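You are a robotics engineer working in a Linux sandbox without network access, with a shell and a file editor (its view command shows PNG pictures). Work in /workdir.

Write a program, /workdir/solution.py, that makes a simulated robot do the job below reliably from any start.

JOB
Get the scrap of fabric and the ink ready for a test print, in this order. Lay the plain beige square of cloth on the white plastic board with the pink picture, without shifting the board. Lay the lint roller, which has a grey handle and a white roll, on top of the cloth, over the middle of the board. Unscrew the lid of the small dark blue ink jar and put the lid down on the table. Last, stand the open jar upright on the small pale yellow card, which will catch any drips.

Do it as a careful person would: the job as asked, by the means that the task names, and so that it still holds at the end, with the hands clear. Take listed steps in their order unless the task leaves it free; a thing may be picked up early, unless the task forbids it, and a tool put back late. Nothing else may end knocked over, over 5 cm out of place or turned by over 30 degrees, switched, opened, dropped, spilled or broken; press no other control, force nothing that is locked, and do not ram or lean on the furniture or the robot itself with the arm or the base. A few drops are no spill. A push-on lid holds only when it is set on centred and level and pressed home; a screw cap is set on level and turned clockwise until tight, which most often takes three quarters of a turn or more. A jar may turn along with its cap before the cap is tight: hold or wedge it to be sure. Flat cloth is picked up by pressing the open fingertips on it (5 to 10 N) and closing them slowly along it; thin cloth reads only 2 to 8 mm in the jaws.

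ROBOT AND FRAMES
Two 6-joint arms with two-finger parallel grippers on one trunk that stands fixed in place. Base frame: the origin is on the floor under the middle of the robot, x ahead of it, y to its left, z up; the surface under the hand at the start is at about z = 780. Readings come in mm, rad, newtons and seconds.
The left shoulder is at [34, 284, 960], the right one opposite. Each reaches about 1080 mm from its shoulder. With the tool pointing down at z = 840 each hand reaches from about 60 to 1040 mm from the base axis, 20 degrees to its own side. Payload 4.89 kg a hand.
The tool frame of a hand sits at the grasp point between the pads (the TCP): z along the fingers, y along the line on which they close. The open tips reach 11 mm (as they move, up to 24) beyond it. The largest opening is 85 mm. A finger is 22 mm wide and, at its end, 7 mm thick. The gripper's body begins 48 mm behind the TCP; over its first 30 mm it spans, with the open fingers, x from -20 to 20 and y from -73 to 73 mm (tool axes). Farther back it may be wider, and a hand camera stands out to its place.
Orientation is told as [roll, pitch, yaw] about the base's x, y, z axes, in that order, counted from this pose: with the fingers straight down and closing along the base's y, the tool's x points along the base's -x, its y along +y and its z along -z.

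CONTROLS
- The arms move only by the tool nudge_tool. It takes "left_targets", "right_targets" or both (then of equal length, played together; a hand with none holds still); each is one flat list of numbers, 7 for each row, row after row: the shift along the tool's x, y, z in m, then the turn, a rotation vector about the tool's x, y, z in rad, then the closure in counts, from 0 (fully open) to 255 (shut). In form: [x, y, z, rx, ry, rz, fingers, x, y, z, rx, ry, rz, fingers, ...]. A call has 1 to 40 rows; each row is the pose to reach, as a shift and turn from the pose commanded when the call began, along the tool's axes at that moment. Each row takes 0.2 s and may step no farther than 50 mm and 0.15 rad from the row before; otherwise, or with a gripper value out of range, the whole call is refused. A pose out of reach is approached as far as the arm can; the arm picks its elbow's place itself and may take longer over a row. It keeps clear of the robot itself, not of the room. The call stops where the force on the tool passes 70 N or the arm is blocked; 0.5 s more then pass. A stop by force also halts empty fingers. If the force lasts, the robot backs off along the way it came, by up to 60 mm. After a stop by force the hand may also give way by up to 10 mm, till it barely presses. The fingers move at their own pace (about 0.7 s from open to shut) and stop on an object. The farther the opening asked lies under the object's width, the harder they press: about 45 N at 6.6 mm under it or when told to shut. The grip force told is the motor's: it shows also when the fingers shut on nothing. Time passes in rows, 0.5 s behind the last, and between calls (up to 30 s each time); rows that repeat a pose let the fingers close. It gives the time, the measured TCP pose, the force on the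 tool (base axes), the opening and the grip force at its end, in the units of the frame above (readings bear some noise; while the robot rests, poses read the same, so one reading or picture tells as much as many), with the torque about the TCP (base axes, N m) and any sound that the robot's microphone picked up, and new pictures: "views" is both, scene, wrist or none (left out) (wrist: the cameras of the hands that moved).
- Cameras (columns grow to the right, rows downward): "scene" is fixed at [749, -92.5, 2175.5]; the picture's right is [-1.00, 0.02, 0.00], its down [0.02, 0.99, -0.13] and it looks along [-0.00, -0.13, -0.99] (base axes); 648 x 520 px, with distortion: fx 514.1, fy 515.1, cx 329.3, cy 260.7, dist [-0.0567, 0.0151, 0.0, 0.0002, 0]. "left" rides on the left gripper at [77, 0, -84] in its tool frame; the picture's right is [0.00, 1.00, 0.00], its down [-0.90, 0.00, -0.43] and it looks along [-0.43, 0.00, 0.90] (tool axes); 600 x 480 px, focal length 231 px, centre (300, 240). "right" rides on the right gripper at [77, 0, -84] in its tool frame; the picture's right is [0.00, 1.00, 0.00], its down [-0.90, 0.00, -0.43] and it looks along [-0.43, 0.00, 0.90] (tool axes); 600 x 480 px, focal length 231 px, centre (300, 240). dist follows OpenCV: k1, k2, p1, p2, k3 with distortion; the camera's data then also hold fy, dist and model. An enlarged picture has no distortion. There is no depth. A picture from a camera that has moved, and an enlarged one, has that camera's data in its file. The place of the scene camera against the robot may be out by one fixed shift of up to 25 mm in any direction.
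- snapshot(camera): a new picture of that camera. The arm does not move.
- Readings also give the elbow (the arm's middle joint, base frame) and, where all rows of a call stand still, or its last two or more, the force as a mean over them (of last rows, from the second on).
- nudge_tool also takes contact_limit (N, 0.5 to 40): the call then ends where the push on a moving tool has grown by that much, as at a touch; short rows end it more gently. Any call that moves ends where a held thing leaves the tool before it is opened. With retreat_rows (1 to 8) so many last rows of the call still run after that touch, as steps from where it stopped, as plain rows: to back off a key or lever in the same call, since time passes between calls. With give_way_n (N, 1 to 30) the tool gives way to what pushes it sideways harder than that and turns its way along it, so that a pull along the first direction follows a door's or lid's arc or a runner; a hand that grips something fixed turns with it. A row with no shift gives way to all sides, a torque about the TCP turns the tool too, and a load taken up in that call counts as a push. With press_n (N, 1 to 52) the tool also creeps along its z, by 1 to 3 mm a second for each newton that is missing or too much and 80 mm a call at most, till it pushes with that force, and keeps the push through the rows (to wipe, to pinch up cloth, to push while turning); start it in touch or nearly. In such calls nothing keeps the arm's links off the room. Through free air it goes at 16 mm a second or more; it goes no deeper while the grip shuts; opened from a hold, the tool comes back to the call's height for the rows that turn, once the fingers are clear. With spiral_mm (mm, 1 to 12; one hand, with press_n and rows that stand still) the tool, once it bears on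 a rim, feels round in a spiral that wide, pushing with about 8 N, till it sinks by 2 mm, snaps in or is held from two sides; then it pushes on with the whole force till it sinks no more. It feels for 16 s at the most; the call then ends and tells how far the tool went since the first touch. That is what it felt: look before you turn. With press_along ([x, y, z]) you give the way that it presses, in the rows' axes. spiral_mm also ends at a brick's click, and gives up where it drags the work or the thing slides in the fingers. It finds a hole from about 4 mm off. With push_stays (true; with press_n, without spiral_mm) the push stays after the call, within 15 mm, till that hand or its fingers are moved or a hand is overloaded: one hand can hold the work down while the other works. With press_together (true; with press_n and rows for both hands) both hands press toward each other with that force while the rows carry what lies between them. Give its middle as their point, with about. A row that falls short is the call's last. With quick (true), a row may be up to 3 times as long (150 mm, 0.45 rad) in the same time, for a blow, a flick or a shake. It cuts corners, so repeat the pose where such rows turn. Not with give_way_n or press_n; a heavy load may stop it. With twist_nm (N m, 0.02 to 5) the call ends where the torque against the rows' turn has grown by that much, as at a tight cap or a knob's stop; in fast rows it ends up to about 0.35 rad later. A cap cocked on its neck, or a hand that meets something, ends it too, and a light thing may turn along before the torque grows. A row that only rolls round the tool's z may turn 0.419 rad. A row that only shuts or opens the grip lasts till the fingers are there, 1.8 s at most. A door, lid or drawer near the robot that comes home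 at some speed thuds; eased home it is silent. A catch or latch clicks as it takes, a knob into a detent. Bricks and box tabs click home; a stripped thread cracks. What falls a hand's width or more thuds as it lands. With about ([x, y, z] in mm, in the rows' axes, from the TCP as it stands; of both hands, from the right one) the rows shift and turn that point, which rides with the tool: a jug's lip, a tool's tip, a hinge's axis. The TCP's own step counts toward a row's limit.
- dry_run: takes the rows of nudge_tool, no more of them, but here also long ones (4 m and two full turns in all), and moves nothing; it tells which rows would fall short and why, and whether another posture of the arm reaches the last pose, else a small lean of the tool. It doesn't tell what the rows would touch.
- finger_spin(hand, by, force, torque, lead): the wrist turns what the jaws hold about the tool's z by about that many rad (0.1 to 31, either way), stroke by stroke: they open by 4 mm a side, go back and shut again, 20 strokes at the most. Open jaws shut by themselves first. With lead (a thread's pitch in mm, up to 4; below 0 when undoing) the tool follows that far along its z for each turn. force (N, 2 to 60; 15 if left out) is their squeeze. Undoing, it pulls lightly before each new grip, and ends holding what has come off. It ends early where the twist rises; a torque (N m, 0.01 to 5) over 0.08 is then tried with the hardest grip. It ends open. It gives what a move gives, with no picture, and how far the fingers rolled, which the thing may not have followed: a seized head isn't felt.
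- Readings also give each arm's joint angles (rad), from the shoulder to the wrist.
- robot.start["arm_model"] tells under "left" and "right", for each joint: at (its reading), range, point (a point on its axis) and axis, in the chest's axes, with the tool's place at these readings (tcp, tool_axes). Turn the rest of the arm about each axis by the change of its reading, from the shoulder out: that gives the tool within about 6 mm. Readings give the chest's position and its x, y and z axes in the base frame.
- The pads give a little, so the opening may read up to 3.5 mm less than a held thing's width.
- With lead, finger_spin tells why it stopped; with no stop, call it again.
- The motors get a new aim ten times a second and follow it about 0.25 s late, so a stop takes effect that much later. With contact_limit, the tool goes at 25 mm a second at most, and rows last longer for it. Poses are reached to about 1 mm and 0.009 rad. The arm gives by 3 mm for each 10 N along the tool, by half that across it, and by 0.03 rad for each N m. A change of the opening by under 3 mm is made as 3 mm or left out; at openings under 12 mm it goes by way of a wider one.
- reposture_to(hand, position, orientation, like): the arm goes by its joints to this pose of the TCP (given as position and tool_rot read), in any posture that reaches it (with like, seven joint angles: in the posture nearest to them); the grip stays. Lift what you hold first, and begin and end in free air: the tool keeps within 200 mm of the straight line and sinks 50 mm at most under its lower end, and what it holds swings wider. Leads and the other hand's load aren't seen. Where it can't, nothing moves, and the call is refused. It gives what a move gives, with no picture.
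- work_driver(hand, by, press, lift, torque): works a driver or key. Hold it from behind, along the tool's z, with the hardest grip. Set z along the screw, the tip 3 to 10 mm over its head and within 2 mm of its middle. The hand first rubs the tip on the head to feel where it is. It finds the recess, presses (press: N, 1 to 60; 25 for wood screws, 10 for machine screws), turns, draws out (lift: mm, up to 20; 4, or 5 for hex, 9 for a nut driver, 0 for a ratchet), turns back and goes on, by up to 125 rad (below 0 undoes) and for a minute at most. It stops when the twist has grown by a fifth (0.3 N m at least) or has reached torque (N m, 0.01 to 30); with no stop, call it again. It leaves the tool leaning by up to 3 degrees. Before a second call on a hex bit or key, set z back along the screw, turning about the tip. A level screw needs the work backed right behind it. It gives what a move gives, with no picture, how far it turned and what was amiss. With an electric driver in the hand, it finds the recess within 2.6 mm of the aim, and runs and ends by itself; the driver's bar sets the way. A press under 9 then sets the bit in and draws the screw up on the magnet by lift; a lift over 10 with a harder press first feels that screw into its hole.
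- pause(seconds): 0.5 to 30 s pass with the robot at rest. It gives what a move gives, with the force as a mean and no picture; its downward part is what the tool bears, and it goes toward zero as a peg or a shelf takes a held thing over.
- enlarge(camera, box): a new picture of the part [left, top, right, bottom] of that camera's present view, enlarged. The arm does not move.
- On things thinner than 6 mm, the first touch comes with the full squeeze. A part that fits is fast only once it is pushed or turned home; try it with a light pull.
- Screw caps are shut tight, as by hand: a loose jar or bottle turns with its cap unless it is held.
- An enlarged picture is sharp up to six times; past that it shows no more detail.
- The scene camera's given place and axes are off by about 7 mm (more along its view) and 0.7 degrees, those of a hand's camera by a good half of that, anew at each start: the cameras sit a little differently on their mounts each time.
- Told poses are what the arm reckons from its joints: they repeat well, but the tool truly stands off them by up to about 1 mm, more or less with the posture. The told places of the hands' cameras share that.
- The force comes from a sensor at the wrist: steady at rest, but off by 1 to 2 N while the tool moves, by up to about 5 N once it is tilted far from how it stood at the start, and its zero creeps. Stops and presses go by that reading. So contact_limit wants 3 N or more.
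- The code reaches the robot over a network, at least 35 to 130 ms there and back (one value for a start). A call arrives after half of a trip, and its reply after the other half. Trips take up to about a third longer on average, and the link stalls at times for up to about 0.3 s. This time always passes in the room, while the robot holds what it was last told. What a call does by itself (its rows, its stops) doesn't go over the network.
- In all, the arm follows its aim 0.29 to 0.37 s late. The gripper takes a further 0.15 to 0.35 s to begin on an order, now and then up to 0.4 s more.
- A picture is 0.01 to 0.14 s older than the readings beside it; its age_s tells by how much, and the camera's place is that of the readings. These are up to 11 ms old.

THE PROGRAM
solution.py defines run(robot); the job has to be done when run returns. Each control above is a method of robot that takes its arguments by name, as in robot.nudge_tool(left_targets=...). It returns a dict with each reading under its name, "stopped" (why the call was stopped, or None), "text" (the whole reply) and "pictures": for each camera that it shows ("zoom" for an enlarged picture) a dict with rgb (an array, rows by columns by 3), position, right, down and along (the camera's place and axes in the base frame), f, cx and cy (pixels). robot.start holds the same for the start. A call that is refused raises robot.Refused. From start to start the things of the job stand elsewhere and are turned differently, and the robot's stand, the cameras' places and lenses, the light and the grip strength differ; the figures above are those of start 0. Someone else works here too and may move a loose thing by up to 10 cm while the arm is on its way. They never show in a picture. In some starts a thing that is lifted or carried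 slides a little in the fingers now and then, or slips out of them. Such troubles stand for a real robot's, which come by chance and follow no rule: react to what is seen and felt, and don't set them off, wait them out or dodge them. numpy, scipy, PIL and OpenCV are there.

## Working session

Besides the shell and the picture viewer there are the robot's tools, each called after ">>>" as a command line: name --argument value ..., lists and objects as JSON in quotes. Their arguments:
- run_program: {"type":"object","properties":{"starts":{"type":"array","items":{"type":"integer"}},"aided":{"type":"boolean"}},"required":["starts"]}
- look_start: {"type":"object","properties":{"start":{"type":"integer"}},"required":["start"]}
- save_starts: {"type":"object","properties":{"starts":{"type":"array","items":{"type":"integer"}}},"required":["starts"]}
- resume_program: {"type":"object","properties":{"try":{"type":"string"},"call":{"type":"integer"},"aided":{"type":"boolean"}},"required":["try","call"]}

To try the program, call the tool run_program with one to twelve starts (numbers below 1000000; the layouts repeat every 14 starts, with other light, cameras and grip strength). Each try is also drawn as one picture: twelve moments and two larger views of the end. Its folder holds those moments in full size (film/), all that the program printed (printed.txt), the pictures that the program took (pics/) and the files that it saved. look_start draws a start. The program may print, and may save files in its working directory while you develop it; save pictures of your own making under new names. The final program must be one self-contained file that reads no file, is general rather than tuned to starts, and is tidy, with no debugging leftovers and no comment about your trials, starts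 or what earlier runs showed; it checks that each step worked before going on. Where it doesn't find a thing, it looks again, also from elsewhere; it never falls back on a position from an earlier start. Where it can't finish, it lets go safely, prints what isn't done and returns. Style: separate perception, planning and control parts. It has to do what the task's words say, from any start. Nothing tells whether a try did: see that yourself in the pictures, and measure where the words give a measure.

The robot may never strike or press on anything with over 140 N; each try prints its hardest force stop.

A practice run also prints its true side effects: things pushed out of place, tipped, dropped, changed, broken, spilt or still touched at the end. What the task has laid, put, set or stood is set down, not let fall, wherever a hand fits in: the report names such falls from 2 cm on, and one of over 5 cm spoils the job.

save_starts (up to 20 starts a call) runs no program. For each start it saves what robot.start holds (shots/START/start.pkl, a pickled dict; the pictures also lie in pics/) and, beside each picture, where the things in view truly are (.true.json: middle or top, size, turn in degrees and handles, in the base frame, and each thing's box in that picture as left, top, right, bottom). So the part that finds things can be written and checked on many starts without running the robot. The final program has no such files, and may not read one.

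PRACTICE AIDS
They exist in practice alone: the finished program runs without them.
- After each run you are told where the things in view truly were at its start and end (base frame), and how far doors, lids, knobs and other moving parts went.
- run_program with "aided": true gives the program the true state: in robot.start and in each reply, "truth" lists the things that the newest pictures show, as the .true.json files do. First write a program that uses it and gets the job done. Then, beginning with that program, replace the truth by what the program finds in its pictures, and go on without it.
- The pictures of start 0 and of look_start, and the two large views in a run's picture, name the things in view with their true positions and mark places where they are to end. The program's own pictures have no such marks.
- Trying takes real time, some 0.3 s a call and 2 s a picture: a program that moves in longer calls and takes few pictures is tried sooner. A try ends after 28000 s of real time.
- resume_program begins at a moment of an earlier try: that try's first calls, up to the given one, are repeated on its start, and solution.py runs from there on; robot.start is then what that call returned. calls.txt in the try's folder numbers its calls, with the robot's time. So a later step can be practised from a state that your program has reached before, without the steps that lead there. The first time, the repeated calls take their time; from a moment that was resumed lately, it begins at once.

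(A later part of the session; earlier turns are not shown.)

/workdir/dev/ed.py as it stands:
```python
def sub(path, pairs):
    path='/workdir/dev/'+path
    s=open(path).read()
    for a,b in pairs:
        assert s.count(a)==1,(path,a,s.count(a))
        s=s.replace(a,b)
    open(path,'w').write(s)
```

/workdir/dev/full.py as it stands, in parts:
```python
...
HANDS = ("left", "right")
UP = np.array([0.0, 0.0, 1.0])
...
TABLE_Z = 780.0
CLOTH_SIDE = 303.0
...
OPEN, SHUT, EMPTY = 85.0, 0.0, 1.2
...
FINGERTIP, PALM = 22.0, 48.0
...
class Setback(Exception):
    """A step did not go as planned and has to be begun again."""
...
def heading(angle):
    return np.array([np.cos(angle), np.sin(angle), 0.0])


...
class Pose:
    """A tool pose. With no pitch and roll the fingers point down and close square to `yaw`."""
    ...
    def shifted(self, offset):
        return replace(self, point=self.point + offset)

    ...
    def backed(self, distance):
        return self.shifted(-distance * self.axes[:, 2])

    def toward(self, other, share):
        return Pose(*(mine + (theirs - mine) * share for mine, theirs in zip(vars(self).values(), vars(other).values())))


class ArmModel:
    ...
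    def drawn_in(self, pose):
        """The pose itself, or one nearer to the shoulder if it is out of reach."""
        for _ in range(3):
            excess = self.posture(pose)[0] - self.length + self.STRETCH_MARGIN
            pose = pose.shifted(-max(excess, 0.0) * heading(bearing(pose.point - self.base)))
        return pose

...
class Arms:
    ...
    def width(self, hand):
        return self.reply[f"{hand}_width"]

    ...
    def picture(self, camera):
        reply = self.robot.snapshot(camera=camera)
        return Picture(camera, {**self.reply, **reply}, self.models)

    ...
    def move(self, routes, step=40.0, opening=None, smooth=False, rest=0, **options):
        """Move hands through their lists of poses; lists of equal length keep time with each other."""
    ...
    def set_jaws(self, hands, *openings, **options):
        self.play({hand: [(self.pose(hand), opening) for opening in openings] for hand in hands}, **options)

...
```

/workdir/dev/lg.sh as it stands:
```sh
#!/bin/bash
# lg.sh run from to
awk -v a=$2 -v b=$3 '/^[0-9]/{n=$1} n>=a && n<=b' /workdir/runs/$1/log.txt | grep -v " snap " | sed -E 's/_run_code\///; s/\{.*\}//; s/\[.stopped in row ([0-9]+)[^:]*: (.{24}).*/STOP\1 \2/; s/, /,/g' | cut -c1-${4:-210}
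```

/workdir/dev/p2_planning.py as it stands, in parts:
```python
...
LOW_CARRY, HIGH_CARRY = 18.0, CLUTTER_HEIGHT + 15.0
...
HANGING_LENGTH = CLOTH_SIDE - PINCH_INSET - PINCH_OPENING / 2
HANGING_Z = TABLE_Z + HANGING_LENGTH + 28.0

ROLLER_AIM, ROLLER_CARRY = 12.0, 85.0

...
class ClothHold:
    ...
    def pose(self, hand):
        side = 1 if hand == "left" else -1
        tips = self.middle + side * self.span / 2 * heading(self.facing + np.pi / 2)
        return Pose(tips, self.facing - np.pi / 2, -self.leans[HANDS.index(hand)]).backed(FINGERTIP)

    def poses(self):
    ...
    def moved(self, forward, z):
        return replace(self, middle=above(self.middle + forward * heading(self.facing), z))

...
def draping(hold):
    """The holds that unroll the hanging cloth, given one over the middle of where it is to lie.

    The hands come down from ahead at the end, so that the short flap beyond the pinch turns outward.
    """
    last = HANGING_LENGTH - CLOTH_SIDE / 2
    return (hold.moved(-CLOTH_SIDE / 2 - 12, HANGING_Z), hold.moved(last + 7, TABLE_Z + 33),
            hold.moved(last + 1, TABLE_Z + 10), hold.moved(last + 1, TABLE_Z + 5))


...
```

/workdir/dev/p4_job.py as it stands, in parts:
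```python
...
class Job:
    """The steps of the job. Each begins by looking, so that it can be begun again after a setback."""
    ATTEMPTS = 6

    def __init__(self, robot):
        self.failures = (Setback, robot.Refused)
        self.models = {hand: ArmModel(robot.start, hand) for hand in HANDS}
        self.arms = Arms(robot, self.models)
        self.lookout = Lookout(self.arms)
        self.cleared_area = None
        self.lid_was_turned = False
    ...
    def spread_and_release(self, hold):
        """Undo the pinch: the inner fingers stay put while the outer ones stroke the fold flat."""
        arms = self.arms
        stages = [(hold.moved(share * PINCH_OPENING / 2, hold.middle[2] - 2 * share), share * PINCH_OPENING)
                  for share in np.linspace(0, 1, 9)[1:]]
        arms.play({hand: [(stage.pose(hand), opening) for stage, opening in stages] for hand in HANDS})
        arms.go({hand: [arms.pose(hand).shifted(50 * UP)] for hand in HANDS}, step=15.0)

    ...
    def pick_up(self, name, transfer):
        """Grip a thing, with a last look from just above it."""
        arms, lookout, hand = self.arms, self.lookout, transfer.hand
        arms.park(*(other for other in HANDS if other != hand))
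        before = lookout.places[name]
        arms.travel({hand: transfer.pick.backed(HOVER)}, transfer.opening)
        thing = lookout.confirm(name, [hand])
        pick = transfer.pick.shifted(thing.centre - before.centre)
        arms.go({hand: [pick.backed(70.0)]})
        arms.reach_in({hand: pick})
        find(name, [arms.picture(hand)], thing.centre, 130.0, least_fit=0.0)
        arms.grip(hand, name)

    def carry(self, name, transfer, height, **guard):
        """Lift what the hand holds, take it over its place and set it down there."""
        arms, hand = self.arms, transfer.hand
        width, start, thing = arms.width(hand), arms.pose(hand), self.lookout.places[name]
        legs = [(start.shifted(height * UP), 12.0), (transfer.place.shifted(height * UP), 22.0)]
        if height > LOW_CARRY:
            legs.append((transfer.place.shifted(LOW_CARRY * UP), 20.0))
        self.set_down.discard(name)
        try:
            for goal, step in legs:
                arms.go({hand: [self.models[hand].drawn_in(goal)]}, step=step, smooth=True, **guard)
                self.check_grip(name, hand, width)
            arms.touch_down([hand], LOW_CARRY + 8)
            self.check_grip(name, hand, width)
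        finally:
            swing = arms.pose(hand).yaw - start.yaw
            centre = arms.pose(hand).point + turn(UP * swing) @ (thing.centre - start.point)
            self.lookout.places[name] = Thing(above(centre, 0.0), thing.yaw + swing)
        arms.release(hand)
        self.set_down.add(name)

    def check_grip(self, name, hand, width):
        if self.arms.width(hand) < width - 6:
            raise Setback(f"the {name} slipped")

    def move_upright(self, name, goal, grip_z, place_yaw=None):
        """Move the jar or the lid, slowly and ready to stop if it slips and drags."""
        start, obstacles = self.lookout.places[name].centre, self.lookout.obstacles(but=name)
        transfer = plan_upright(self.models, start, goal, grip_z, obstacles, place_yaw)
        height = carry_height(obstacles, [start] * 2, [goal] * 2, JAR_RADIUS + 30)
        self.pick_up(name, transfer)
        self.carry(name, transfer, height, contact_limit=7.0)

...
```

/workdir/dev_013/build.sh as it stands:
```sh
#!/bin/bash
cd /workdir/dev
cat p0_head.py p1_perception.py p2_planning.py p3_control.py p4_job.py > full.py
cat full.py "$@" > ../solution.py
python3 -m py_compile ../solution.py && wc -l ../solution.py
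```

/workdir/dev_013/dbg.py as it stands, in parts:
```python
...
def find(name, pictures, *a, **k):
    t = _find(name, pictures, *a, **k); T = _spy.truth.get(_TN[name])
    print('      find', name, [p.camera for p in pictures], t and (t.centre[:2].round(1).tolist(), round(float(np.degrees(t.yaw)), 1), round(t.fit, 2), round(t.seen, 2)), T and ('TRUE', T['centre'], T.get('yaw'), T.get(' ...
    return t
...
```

```bash
cd /workdir/dev; ./lg.sh 015_start38 37 72 160 | grep -v "look_at/travel\|find board"; echo; for d in ../runs/015_*; do grep -A2 "pick_up/reach_in" $d/log.txt | grep "find roller" | cut -c13-130; done;  for d in ../runs/015_start3[0-4]; do grep -A2 "pick_up/reach_in" $d/log.txt | grep "find jar" | cut -c13-130; done
```

```text
      find roller ['right'] ([948.8,-189.0],-153.4,0.94,0.66) ('TRUE',[925.0,-209.0,806.0],-153.0,0,None)
38 t=86.7 pick_up/grip/set_jaws  |r [943.7,-194.0,808.8] rpy[0,-10,26] F[-0.3,1.0,0.6] w25.5 g44.4 
39 t=89.9 work_through/lay_roller/carry  |r [944.4,-194.1,893.0] rpy[0,-10,26] F[0.0,0.9,-1.0] w25.5 g45.0 
40 t=92.6 work_through/lay_roller/carry  |r [829.4,-204.4,894.9] rpy[0,-10,26] F[0.1,1.2,0.2] w0.0 g35.9 STOP11 the held thing left the 
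41 t=93.6 work_through/let_go/set_jaws  |r [829.3,-204.4,894.9] rpy[0,-10,26] F[0.4,1.1,0.3] w0.0 g35.9 
      find roller ['right'] ([867.0,-192.3],-150.8,0.87,1.0) ('TRUE',[873.0,-196.0,806.0],-151.0,0,None)
      find roller ['right'] ([867.5,-191.7],-150.8,0.88,1.0) ('TRUE',[873.0,-196.0,806.0],-151.0,0,None)
48 t=108.1 lay_roller/pick_up/travel  |r [891.6,-177.8,908.6] rpy[0,0,29] F[0.1,0.4,0.0] w62.4 g0.0 
      find roller ['right'] ([864.7,-193.3],-150.8,0.86,1.0) ('TRUE',[873.0,-196.0,806.0],-151.0,0,None)
50 t=109.7 work_through/lay_roller/pick_up  |r [889.1,-180.0,878.4] rpy[0,0,29] F[0.9,0.1,0.2] w62.4 g0.0 
51 t=112.1 lay_roller/pick_up/reach_in  |r [889.8,-179.5,846.8] rpy[0,0,29] F[-0.1,0.5,0.4] w62.4 g0.3 STOP8 the force on the tool ch
52 t=113.7 work_through/let_go/withdraw  |r [889.4,-179.9,947.1] rpy[0,0,29] F[-0.2,0.5,0.1] w62.4 g0.0 
      find roller ['right'] ([959.5,-185.2],-151.6,0.84,1.0) ('TRUE',[960.0,-192.0,806.0],-152.0,0,None)
      find roller ['right'] ([956.7,-185.6],-151.6,0.85,1.0) ('TRUE',[960.0,-192.0,806.0],-152.0,0,None)
59 t=128.6 lay_roller/pick_up/travel  |r [949.8,-189.0,901.9] rpy[0,-20,28] F[-0.3,1.3,0.1] w62.4 g0.1 
      find roller ['right'] ([952.9,-188.2],-152.4,0.88,0.99) ('TRUE',[960.0,-192.0,806.0],-152.0,0,None)
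61 t=130.5 work_through/lay_roller/pick_up  |r [955.5,-186.6,874.7] rpy[0,-20,28] F[-1.0,1.4,-0.4] w62.4 g0.0 
62 t=134.1 lay_roller/pick_up/reach_in  |r [976.9,-174.8,807.7] rpy[0,-20,28] F[-0.8,1.1,0.2] w62.4 g0.1 
      find roller ['right'] ([980.5,-171.5],-150.0,0.91,0.68) ('TRUE',[960.0,-192.0,806.0],-152.0,0,None)
64 t=139.7 pick_up/grip/set_jaws  |r [977.0,-174.9,808.0] rpy[0,-20,28] F[-1.0,1.5,0.3] w25.5 g44.7 
65 t=142.9 work_through/lay_roller/carry  |r [977.8,-175.0,893.3] rpy[0,-20,28] F[-0.2,1.6,-1.5] w25.5 g45.1 
66 t=146.5 work_through/lay_roller/carry  |r [782.9,-200.2,894.4] rpy[0,-20,28] F[-0.8,1.4,0.1] w0.0 g36.1 STOP15 the held thing left the 
67 t=147.4 work_through/let_go/set_jaws  |r [782.8,-200.2,894.4] rpy[0,-20,28] F[-0.8,1.7,0.3] w0.0 g36.0 
      find roller ['right'] ([833.8,-183.1],-150.0,0.83,1.0) ('TRUE',[837.0,-188.0,806.0],-150.0,0,None)

oller ['right'] ([997.8, -429.3], 131.0, 0.31, 0.61) ('TRUE', [1031.0, -284.0, 806.0], 175.0, 0, None)
oller ['right'] None ('TRUE', [722.0, -64.0, 806.0], 28.0, 0, None)
oller ['right'] ([1024.9, -227.2], -165.2, 0.56, 0.67) ('TRUE', [997.0, -229.0, 806.0], -167.0, 0, None)
oller ['right'] ([816.8, -255.4], 103.4, 0.9, 0.66) ('TRUE', [814.0, -227.0, 806.0], 106.0, 0, None)
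oller ['right'] None ('TRUE', [929.0, -205.0, 806.0], -58.0, 0, None)
oller ['right'] ([990.8, -292.5], 119.2, 0.83, 0.65) ('TRUE', [939.0, -191.0, 806.0], -62.0, 36, None)
oller ['right'] ([981.7, -239.1], 169.2, 0.88, 0.66) ('TRUE', [949.0, -235.0, 806.0], 169.0, 0, None)
oller ['right'] None ('TRUE', [975.0, -207.0, 806.0], 26.0, 0, None)
oller ['right'] ([955.3, -209.0], -129.2, 0.51, 0.56) ('TRUE', [950.0, -216.0, 806.0], -128.0, 0, None)
oller ['right'] ([988.1, -430.3], 126.0, 0.39, 0.6) ('TRUE', [1031.0, -284.0, 806.0], 175.0, 0, None)
oller ['right'] None ('TRUE', [829.0, -173.0, 806.0], -15.0, 0, None)
oller ['right'] None ('TRUE', [914.0, -292.0, 806.0], -5.0, 0, None)
oller ['right'] ([948.8, -189.0], -153.4, 0.94, 0.66) ('TRUE', [925.0, -209.0, 806.0], -153.0, 0, None)
oller ['right'] ([980.5, -171.5], -150.0, 0.91, 0.68) ('TRUE', [960.0, -192.0, 806.0], -152.0, 0, None)
oller ['right'] ([826.1, -185.9], -150.8, 0.26, 0.55) ('TRUE', [837.0, -188.0, 806.0], -150.0, 0, None)
ar ['right'] ([691.7, 5.0], 0.0, 0.75, 0.65) ('TRUE', [694.0, 0.0, 819.0], -90.0, 0, None)
ar ['left'] ([473.7, 128.5], 0.0, 0.81, 0.66) ('TRUE', [477.0, 130.0, 819.0], -100.0, 0, None)
ar ['right'] ([740.2, 35.6], 0.0, 0.65, 0.67) ('TRUE', [744.0, 34.0, 819.0], -90.0, 0, None)
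ar ['left'] ([517.8, 185.3], 0.0, 0.81, 0.66) ('TRUE', [525.0, 183.0, 819.0], -101.0, 0, None)
ar ['right'] ([785.5, 66.2], 0.0, 0.63, 0.77) ('TRUE', [794.0, 67.0, 819.0], -90.0, 0, None)
ar ['right'] ([716.2, 104.2], 0.0, 0.7, 0.77) ('TRUE', [726.0, 105.0, 819.0], -95.0, 0, None)
ar ['left'] ([582.2, 172.3], 0.0, 0.8, 0.65) ('TRUE', [584.0, 174.0, 819.0], -103.0, 0, None)
ar ['right'] ([794.5, 23.1], 0.0, 0.75, 0.65) ('TRUE', [794.0, 24.0, 819.0], -90.0, 0, None)
ar ['left'] ([573.9, 130.0], 0.0, 0.78, 0.65) ('TRUE', [579.0, 130.0, 819.0], -99.0, 0, None)
```

```bash
cd /workdir/dev; python3 - <<'E'
from ed import sub
sub('p2_planning.py',[('ROLLER_AIM, ROLLER_CARRY = 12.0, 85.0','ROLLER_AIM, ROLLER_CARRY = 5.0, 85.0'),
('''        tips = self.middle + side * self.span / 2 * heading(self.facing + np.pi / 2)
        return Pose(tips, self.facing - np.pi / 2, -self.leans[HANDS.index(hand)]).backed(FINGERTIP)
''','''        lean = self.leans[HANDS.index(hand)]
        tips = self.middle + side * self.span / 2 * heading(self.facing + np.pi / 2) + 8 * abs(np.sin(lean)) * UP
        return Pose(tips, self.facing - np.pi / 2, -lean).backed(FINGERTIP)
'''),
('''    last = HANGING_LENGTH - CLOTH_SIDE / 2
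    return (hold.moved(-CLOTH_SIDE / 2 - 12, HANGING_Z), hold.moved(last + 7, TABLE_Z + 33),
            hold.moved(last + 1, TABLE_Z + 10), hold.moved(last + 1, TABLE_Z + 5))
''','''    near_edge = -CLOTH_SIDE / 2 - 7
    last = near_edge + HANGING_LENGTH
    return (hold.moved(near_edge - 13, HANGING_Z), hold.moved(last + 6, TABLE_Z + 33),
            hold.moved(last, TABLE_Z + 10), hold.moved(last, TABLE_Z + 5))
''')])
sub('p4_job.py',[('''        find(name, [arms.picture(hand)], thing.centre, 130.0, least_fit=0.0)
''',''),
('ATTEMPTS = 6','ATTEMPTS = 10'),
('arms.go({hand: [arms.pose(hand).shifted(50 * UP)] for hand in HANDS}, step=15.0)','arms.move({hand: [arms.pose(hand).shifted(50 * UP)] for hand in HANDS}, step=15.0)'),
('''        legs = [(start.shifted(height * UP), 12.0), (transfer.place.shifted(height * UP), 22.0)]
        if height > LOW_CARRY:
            legs.append((transfer.place.shifted(LOW_CARRY * UP), 20.0))
''','''        legs = [(start.shifted(height * UP), {"step": 12.0}), (transfer.place.shifted(height * UP), {"step": 22.0, **guard})]
        if height > LOW_CARRY:
            legs.append((transfer.place.shifted(LOW_CARRY * UP), {"step": 20.0}))
'''),
('''            for goal, step in legs:
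                arms.go({hand: [self.models[hand].drawn_in(goal)]}, step=step, smooth=True, **guard)
''','''            for goal, options in legs:
                arms.go({hand: [self.models[hand].drawn_in(goal)]}, smooth=True, **options)
'''),
('if self.arms.width(hand) < width - 6:','if self.arms.width(hand) < width - 2:'),
('height, contact_limit=7.0)','height, contact_limit=4.0)')])
E
cat > fault.py <<'E'

# ---- fault injection (development only): the lid is let go part way to its spot
_put = Job.put_lid_down
def _faulty(self, spot):
    arms = self.arms
    go = arms.go
    def bad(routes, **o):
        if o.get('step') == 25.0:
            arms.go = go
            share = [0.45, 0.7, 1.0][int(abs(_spy.start['left_position'][0] * 10)) % 3]
            print('FAULT', share)
            go({'right': [arms.pose('right').toward(routes['right'][0], share)]}, step=20.0, smooth=True)
            arms.set_jaws(['right'], 62.0); arms.set_jaws(['right'], SHUT)
            raise Setback('injected')
        return go(routes, **o)
    arms.go = bad
    return _put(self, spot)
Job.put_lid_down = _faulty
E
./build.sh dbg.py fault.py
```

```text
1275 ../solution.py
```

>>> run_program --starts '[39,40,41,42,43,44]' --aided true

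```text
start 39: the program ran to its end; ended at 341 s after 150 calls; force stops 0; side effects: none; picture: runs/016_start39/film.png
truly, at the start (base frame, mm): calico square middle [451.0, 209.0, 781.0], its own corners [[296.0, 368.0, 781.0], [294.0, 65.0, 781.0], [597.0, 57.0, 781.0], [599.0, 359.0, 781.0]], 100% lying open; plastic board middle [512.0, -191.0, 781.0], turned -90.0 degrees; lint roller middle [857.0, -169.0, 806.0], turned -16.0 degrees; ink jar middle [672.0, 19.0, 819.0], turned -90.0 degrees; side table top [754.0, -161.0, 780.0], turned -90.0 degrees; swatch card middle [738.0, 181.0, 781.0], turned -121.0 degrees; mixing cup middle [828.0, 330.0, 828.0], turned -90.0 degrees; ink jar lid middle [672.0, 19.0, 854.0], turned -90.0 degrees; ink pad middle [900.0, 130.0, 786.0], turned -90.0 degrees; rubber stamp middle [878.0, -30.0, 816.0], turned -90.0 degrees
truly, at the end (base frame, mm): calico square middle [516.0, -182.0, 783.0], its own corners [[364.0, -23.0, 781.0], [360.0, -325.0, 782.0], [662.0, -331.0, 782.0], [652.0, -39.0, 782.0]], 100% lying open; plastic board middle [512.0, -191.0, 781.0], turned -90.0 degrees; lint roller middle [501.0, -185.0, 808.0], turned -17.0 degrees; ink jar middle [735.0, 182.0, 820.0], turned -104.0 degrees; side table top [754.0, -161.0, 780.0], turned -90.0 degrees; swatch card middle [738.0, 181.0, 781.0], turned -121.0 degrees; stained rag middle [586.0, -647.0, 788.0], its own corners [[408.0, -588.0, 781.0], [503.0, -808.0, 781.0], [763.0, -690.0, 781.0], [657.0, -479.0, 782.0]], 71% lying open
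FAULT 1.0
Setback (unscrew the lid and put it down): injected
The job is done.

start 40: the program ran to its end; ended at 347 s after 150 calls; force stops 0; side effects: none; picture: runs/016_start40/film.png
truly, at the start (base frame, mm): calico square middle [501.0, 209.0, 781.0], its own corners [[346.0, 368.0, 781.0], [344.0, 65.0, 781.0], [647.0, 57.0, 781.0], [649.0, 359.0, 781.0]], 100% lying open; plastic board middle [556.0, -256.0, 781.0], turned 62.0 degrees; lint roller middle [1028.0, -162.0, 806.0], turned -7.0 degrees; ink jar middle [744.0, 55.0, 819.0], turned -90.0 degrees; side table top [804.0, -161.0, 780.0], turned -90.0 degrees; swatch card middle [767.0, 198.0, 781.0], turned 21.0 degrees; mixing cup middle [900.0, 366.0, 828.0], turned -90.0 degrees; ink jar lid middle [744.0, 55.0, 854.0], turned -90.0 degrees
truly, at the end (base frame, mm): calico square middle [555.0, -258.0, 783.0], its own corners [[493.0, -46.0, 782.0], [350.0, -313.0, 782.0], [614.0, -456.0, 782.0], [755.0, -201.0, 782.0]], 100% lying open; plastic board middle [556.0, -256.0, 781.0], turned 62.0 degrees; lint roller middle [540.0, -258.0, 808.0], turned -9.0 degrees; ink jar middle [771.0, 192.0, 820.0], turned -102.0 degrees; side table top [804.0, -161.0, 780.0], turned -90.0 degrees; swatch card middle [767.0, 198.0, 781.0], turned 21.0 degrees; stained rag middle [636.0, -647.0, 788.0], its own corners [[458.0, -588.0, 781.0], [553.0, -808.0, 781.0], [813.0, -690.0, 781.0], [707.0, -479.0, 782.0]], 71% lying open
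FAULT 1.0
Setback (unscrew the lid and put it down): injected
The job is done.

start 41: the program ran to its end; ended at 356 s after 153 calls; force stops 0; side effects: none; picture: runs/016_start41/film.png
truly, at the start (base frame, mm): calico square middle [551.0, 209.0, 781.0], its own corners [[396.0, 368.0, 781.0], [394.0, 65.0, 781.0], [697.0, 56.0, 781.0], [699.0, 359.0, 781.0]], 100% lying open; plastic board middle [663.0, -283.0, 781.0], turned -90.0 degrees; lint roller middle [722.0, -64.0, 806.0], turned 27.0 degrees; ink jar middle [794.0, 61.0, 819.0], turned -90.0 degrees; side table top [854.0, -161.0, 780.0], turned -90.0 degrees; swatch card middle [862.0, 262.0, 781.0], turned 0.0 degrees; ink jar lid middle [794.0, 61.0, 854.0], turned -90.0 degrees; mixing cup middle [950.0, 372.0, 828.0], turned -90.0 degrees
truly, at the end (base frame, mm): calico square middle [669.0, -288.0, 784.0], its own corners [[522.0, -126.0, 782.0], [513.0, -429.0, 782.0], [815.0, -433.0, 782.0], [810.0, -147.0, 782.0]], 97% lying open; plastic board middle [663.0, -283.0, 781.0], turned -90.0 degrees; lint roller middle [655.0, -290.0, 807.0], turned 28.0 degrees; ink jar middle [866.0, 261.0, 820.0], turned -100.0 degrees; side table top [854.0, -161.0, 780.0], turned -90.0 degrees; swatch card middle [862.0, 262.0, 781.0], turned 0.0 degrees; stained rag middle [686.0, -647.0, 788.0], its own corners [[508.0, -588.0, 781.0], [603.0, -808.0, 781.0], [863.0, -690.0, 781.0], [757.0, -479.0, 782.0]], 71% lying open
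FAULT 0.45
Setback (unscrew the lid and put it down): injected
The job is done.

start 42: the program ran to its end; ended at 337 s after 149 calls; force stops 0; side effects: none; picture: runs/016_start42/film.png
truly, at the start (base frame, mm): calico square middle [551.0, 159.0, 781.0], its own corners [[396.0, 318.0, 781.0], [394.0, 15.0, 781.0], [697.0, 6.0, 781.0], [699.0, 309.0, 781.0]], 100% lying open; plastic board middle [565.0, -284.0, 781.0], turned -77.0 degrees; lint roller middle [997.0, -229.0, 806.0], turned -167.0 degrees; ink jar middle [794.0, 4.0, 819.0], turned -90.0 degrees; side table top [854.0, -211.0, 780.0], turned -90.0 degrees; swatch card middle [835.0, 167.0, 781.0], turned 149.0 degrees; ink jar lid middle [794.0, 4.0, 854.0], turned -90.0 degrees
truly, at the end (base frame, mm): calico square middle [560.0, -288.0, 783.0], its own corners [[373.0, -173.0, 782.0], [447.0, -466.0, 782.0], [739.0, -391.0, 782.0], [667.0, -110.0, 782.0]], 100% lying open; plastic board middle [565.0, -284.0, 781.0], turned -77.0 degrees; lint roller middle [571.0, -278.0, 808.0], turned -169.0 degrees; ink jar middle [837.0, 164.0, 820.0], turned -101.0 degrees; side table top [854.0, -211.0, 780.0], turned -90.0 degrees; swatch card middle [835.0, 167.0, 781.0], turned 149.0 degrees; stained rag middle [686.0, -697.0, 788.0], its own corners [[508.0, -638.0, 781.0], [603.0, -858.0, 781.0], [863.0, -740.0, 781.0], [757.0, -529.0, 782.0]], 71% lying open
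FAULT 0.7
Setback (unscrew the lid and put it down): injected
The job is done.

start 43: the program ran to its end; ended at 328 s after 148 calls; force stops 0; side effects: none; picture: runs/016_start43/film.png
truly, at the start (base frame, mm): calico square middle [501.0, 159.0, 781.0], its own corners [[346.0, 318.0, 781.0], [344.0, 15.0, 781.0], [647.0, 7.0, 781.0], [649.0, 309.0, 781.0]], 100% lying open; plastic board middle [569.0, -303.0, 781.0], turned 8.0 degrees; lint roller middle [814.0, -227.0, 806.0], turned 106.0 degrees; ink jar middle [717.0, -31.0, 819.0], turned -90.0 degrees; side table top [804.0, -211.0, 780.0], turned -90.0 degrees; swatch card middle [816.0, 129.0, 781.0], turned -81.0 degrees; ink jar lid middle [717.0, -31.0, 854.0], turned -90.0 degrees; mixing cup middle [873.0, 280.0, 828.0], turned -90.0 degrees
truly, at the end (base frame, mm): calico square middle [577.0, -309.0, 782.0], its own corners [[399.0, -177.0, 782.0], [446.0, -476.0, 782.0], [746.0, -432.0, 782.0], [693.0, -140.0, 782.0]], 100% lying open; plastic board middle [569.0, -303.0, 781.0], turned 8.0 degrees; lint roller middle [578.0, -312.0, 808.0], turned 103.0 degrees; ink jar middle [826.0, 126.0, 820.0], turned -99.0 degrees; side table top [804.0, -211.0, 780.0], turned -90.0 degrees; swatch card middle [816.0, 129.0, 781.0], turned -81.0 degrees; stained rag middle [636.0, -697.0, 788.0], its own corners [[458.0, -638.0, 781.0], [553.0, -858.0, 781.0], [813.0, -740.0, 781.0], [707.0, -529.0, 782.0]], 71% lying open
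FAULT 0.45
Setback (unscrew the lid and put it down): injected
The job is done.

start 44: the program ran to its end; ended at 334 s after 148 calls; force stops 0; side effects: none; picture: runs/016_start44/film.png
truly, at the start (base frame, mm): calico square middle [451.0, 159.0, 781.0], its own corners [[296.0, 318.0, 781.0], [294.0, 15.0, 781.0], [597.0, 7.0, 781.0], [599.0, 309.0, 781.0]], 100% lying open; plastic board middle [464.0, -223.0, 781.0], turned -170.0 degrees; lint roller middle [929.0, -205.0, 806.0], turned -58.0 degrees; ink jar middle [694.0, 0.0, 819.0], turned -90.0 degrees; side table top [754.0, -211.0, 780.0], turned -90.0 degrees; swatch card middle [695.0, 333.0, 781.0], turned 110.0 degrees; ink jar lid middle [694.0, 0.0, 854.0], turned -90.0 degrees; mixing cup middle [850.0, 311.0, 828.0], turned -90.0 degrees; rubber stamp middle [900.0, -49.0, 816.0], turned -90.0 degrees; ink pad middle [900.0, 80.0, 786.0], turned -90.0 degrees
truly, at the end (base frame, mm): calico square middle [456.0, -213.0, 783.0], its own corners [[285.0, -74.0, 782.0], [321.0, -373.0, 781.0], [603.0, -344.0, 791.0], [587.0, -56.0, 782.0]], 100% lying open; plastic board middle [464.0, -223.0, 781.0], turned -170.0 degrees; lint roller middle [454.0, -211.0, 808.0], turned -59.0 degrees; ink jar middle [699.0, 331.0, 820.0], turned -104.0 degrees; side table top [754.0, -211.0, 780.0], turned -90.0 degrees; swatch card middle [695.0, 333.0, 781.0], turned 110.0 degrees; stained rag middle [586.0, -697.0, 788.0], its own corners [[408.0, -638.0, 781.0], [503.0, -858.0, 781.0], [763.0, -740.0, 781.0], [657.0, -529.0, 782.0]], 71% lying open
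FAULT 0.45
Setback (unscrew the lid and put it down): injected
The job is done.
```

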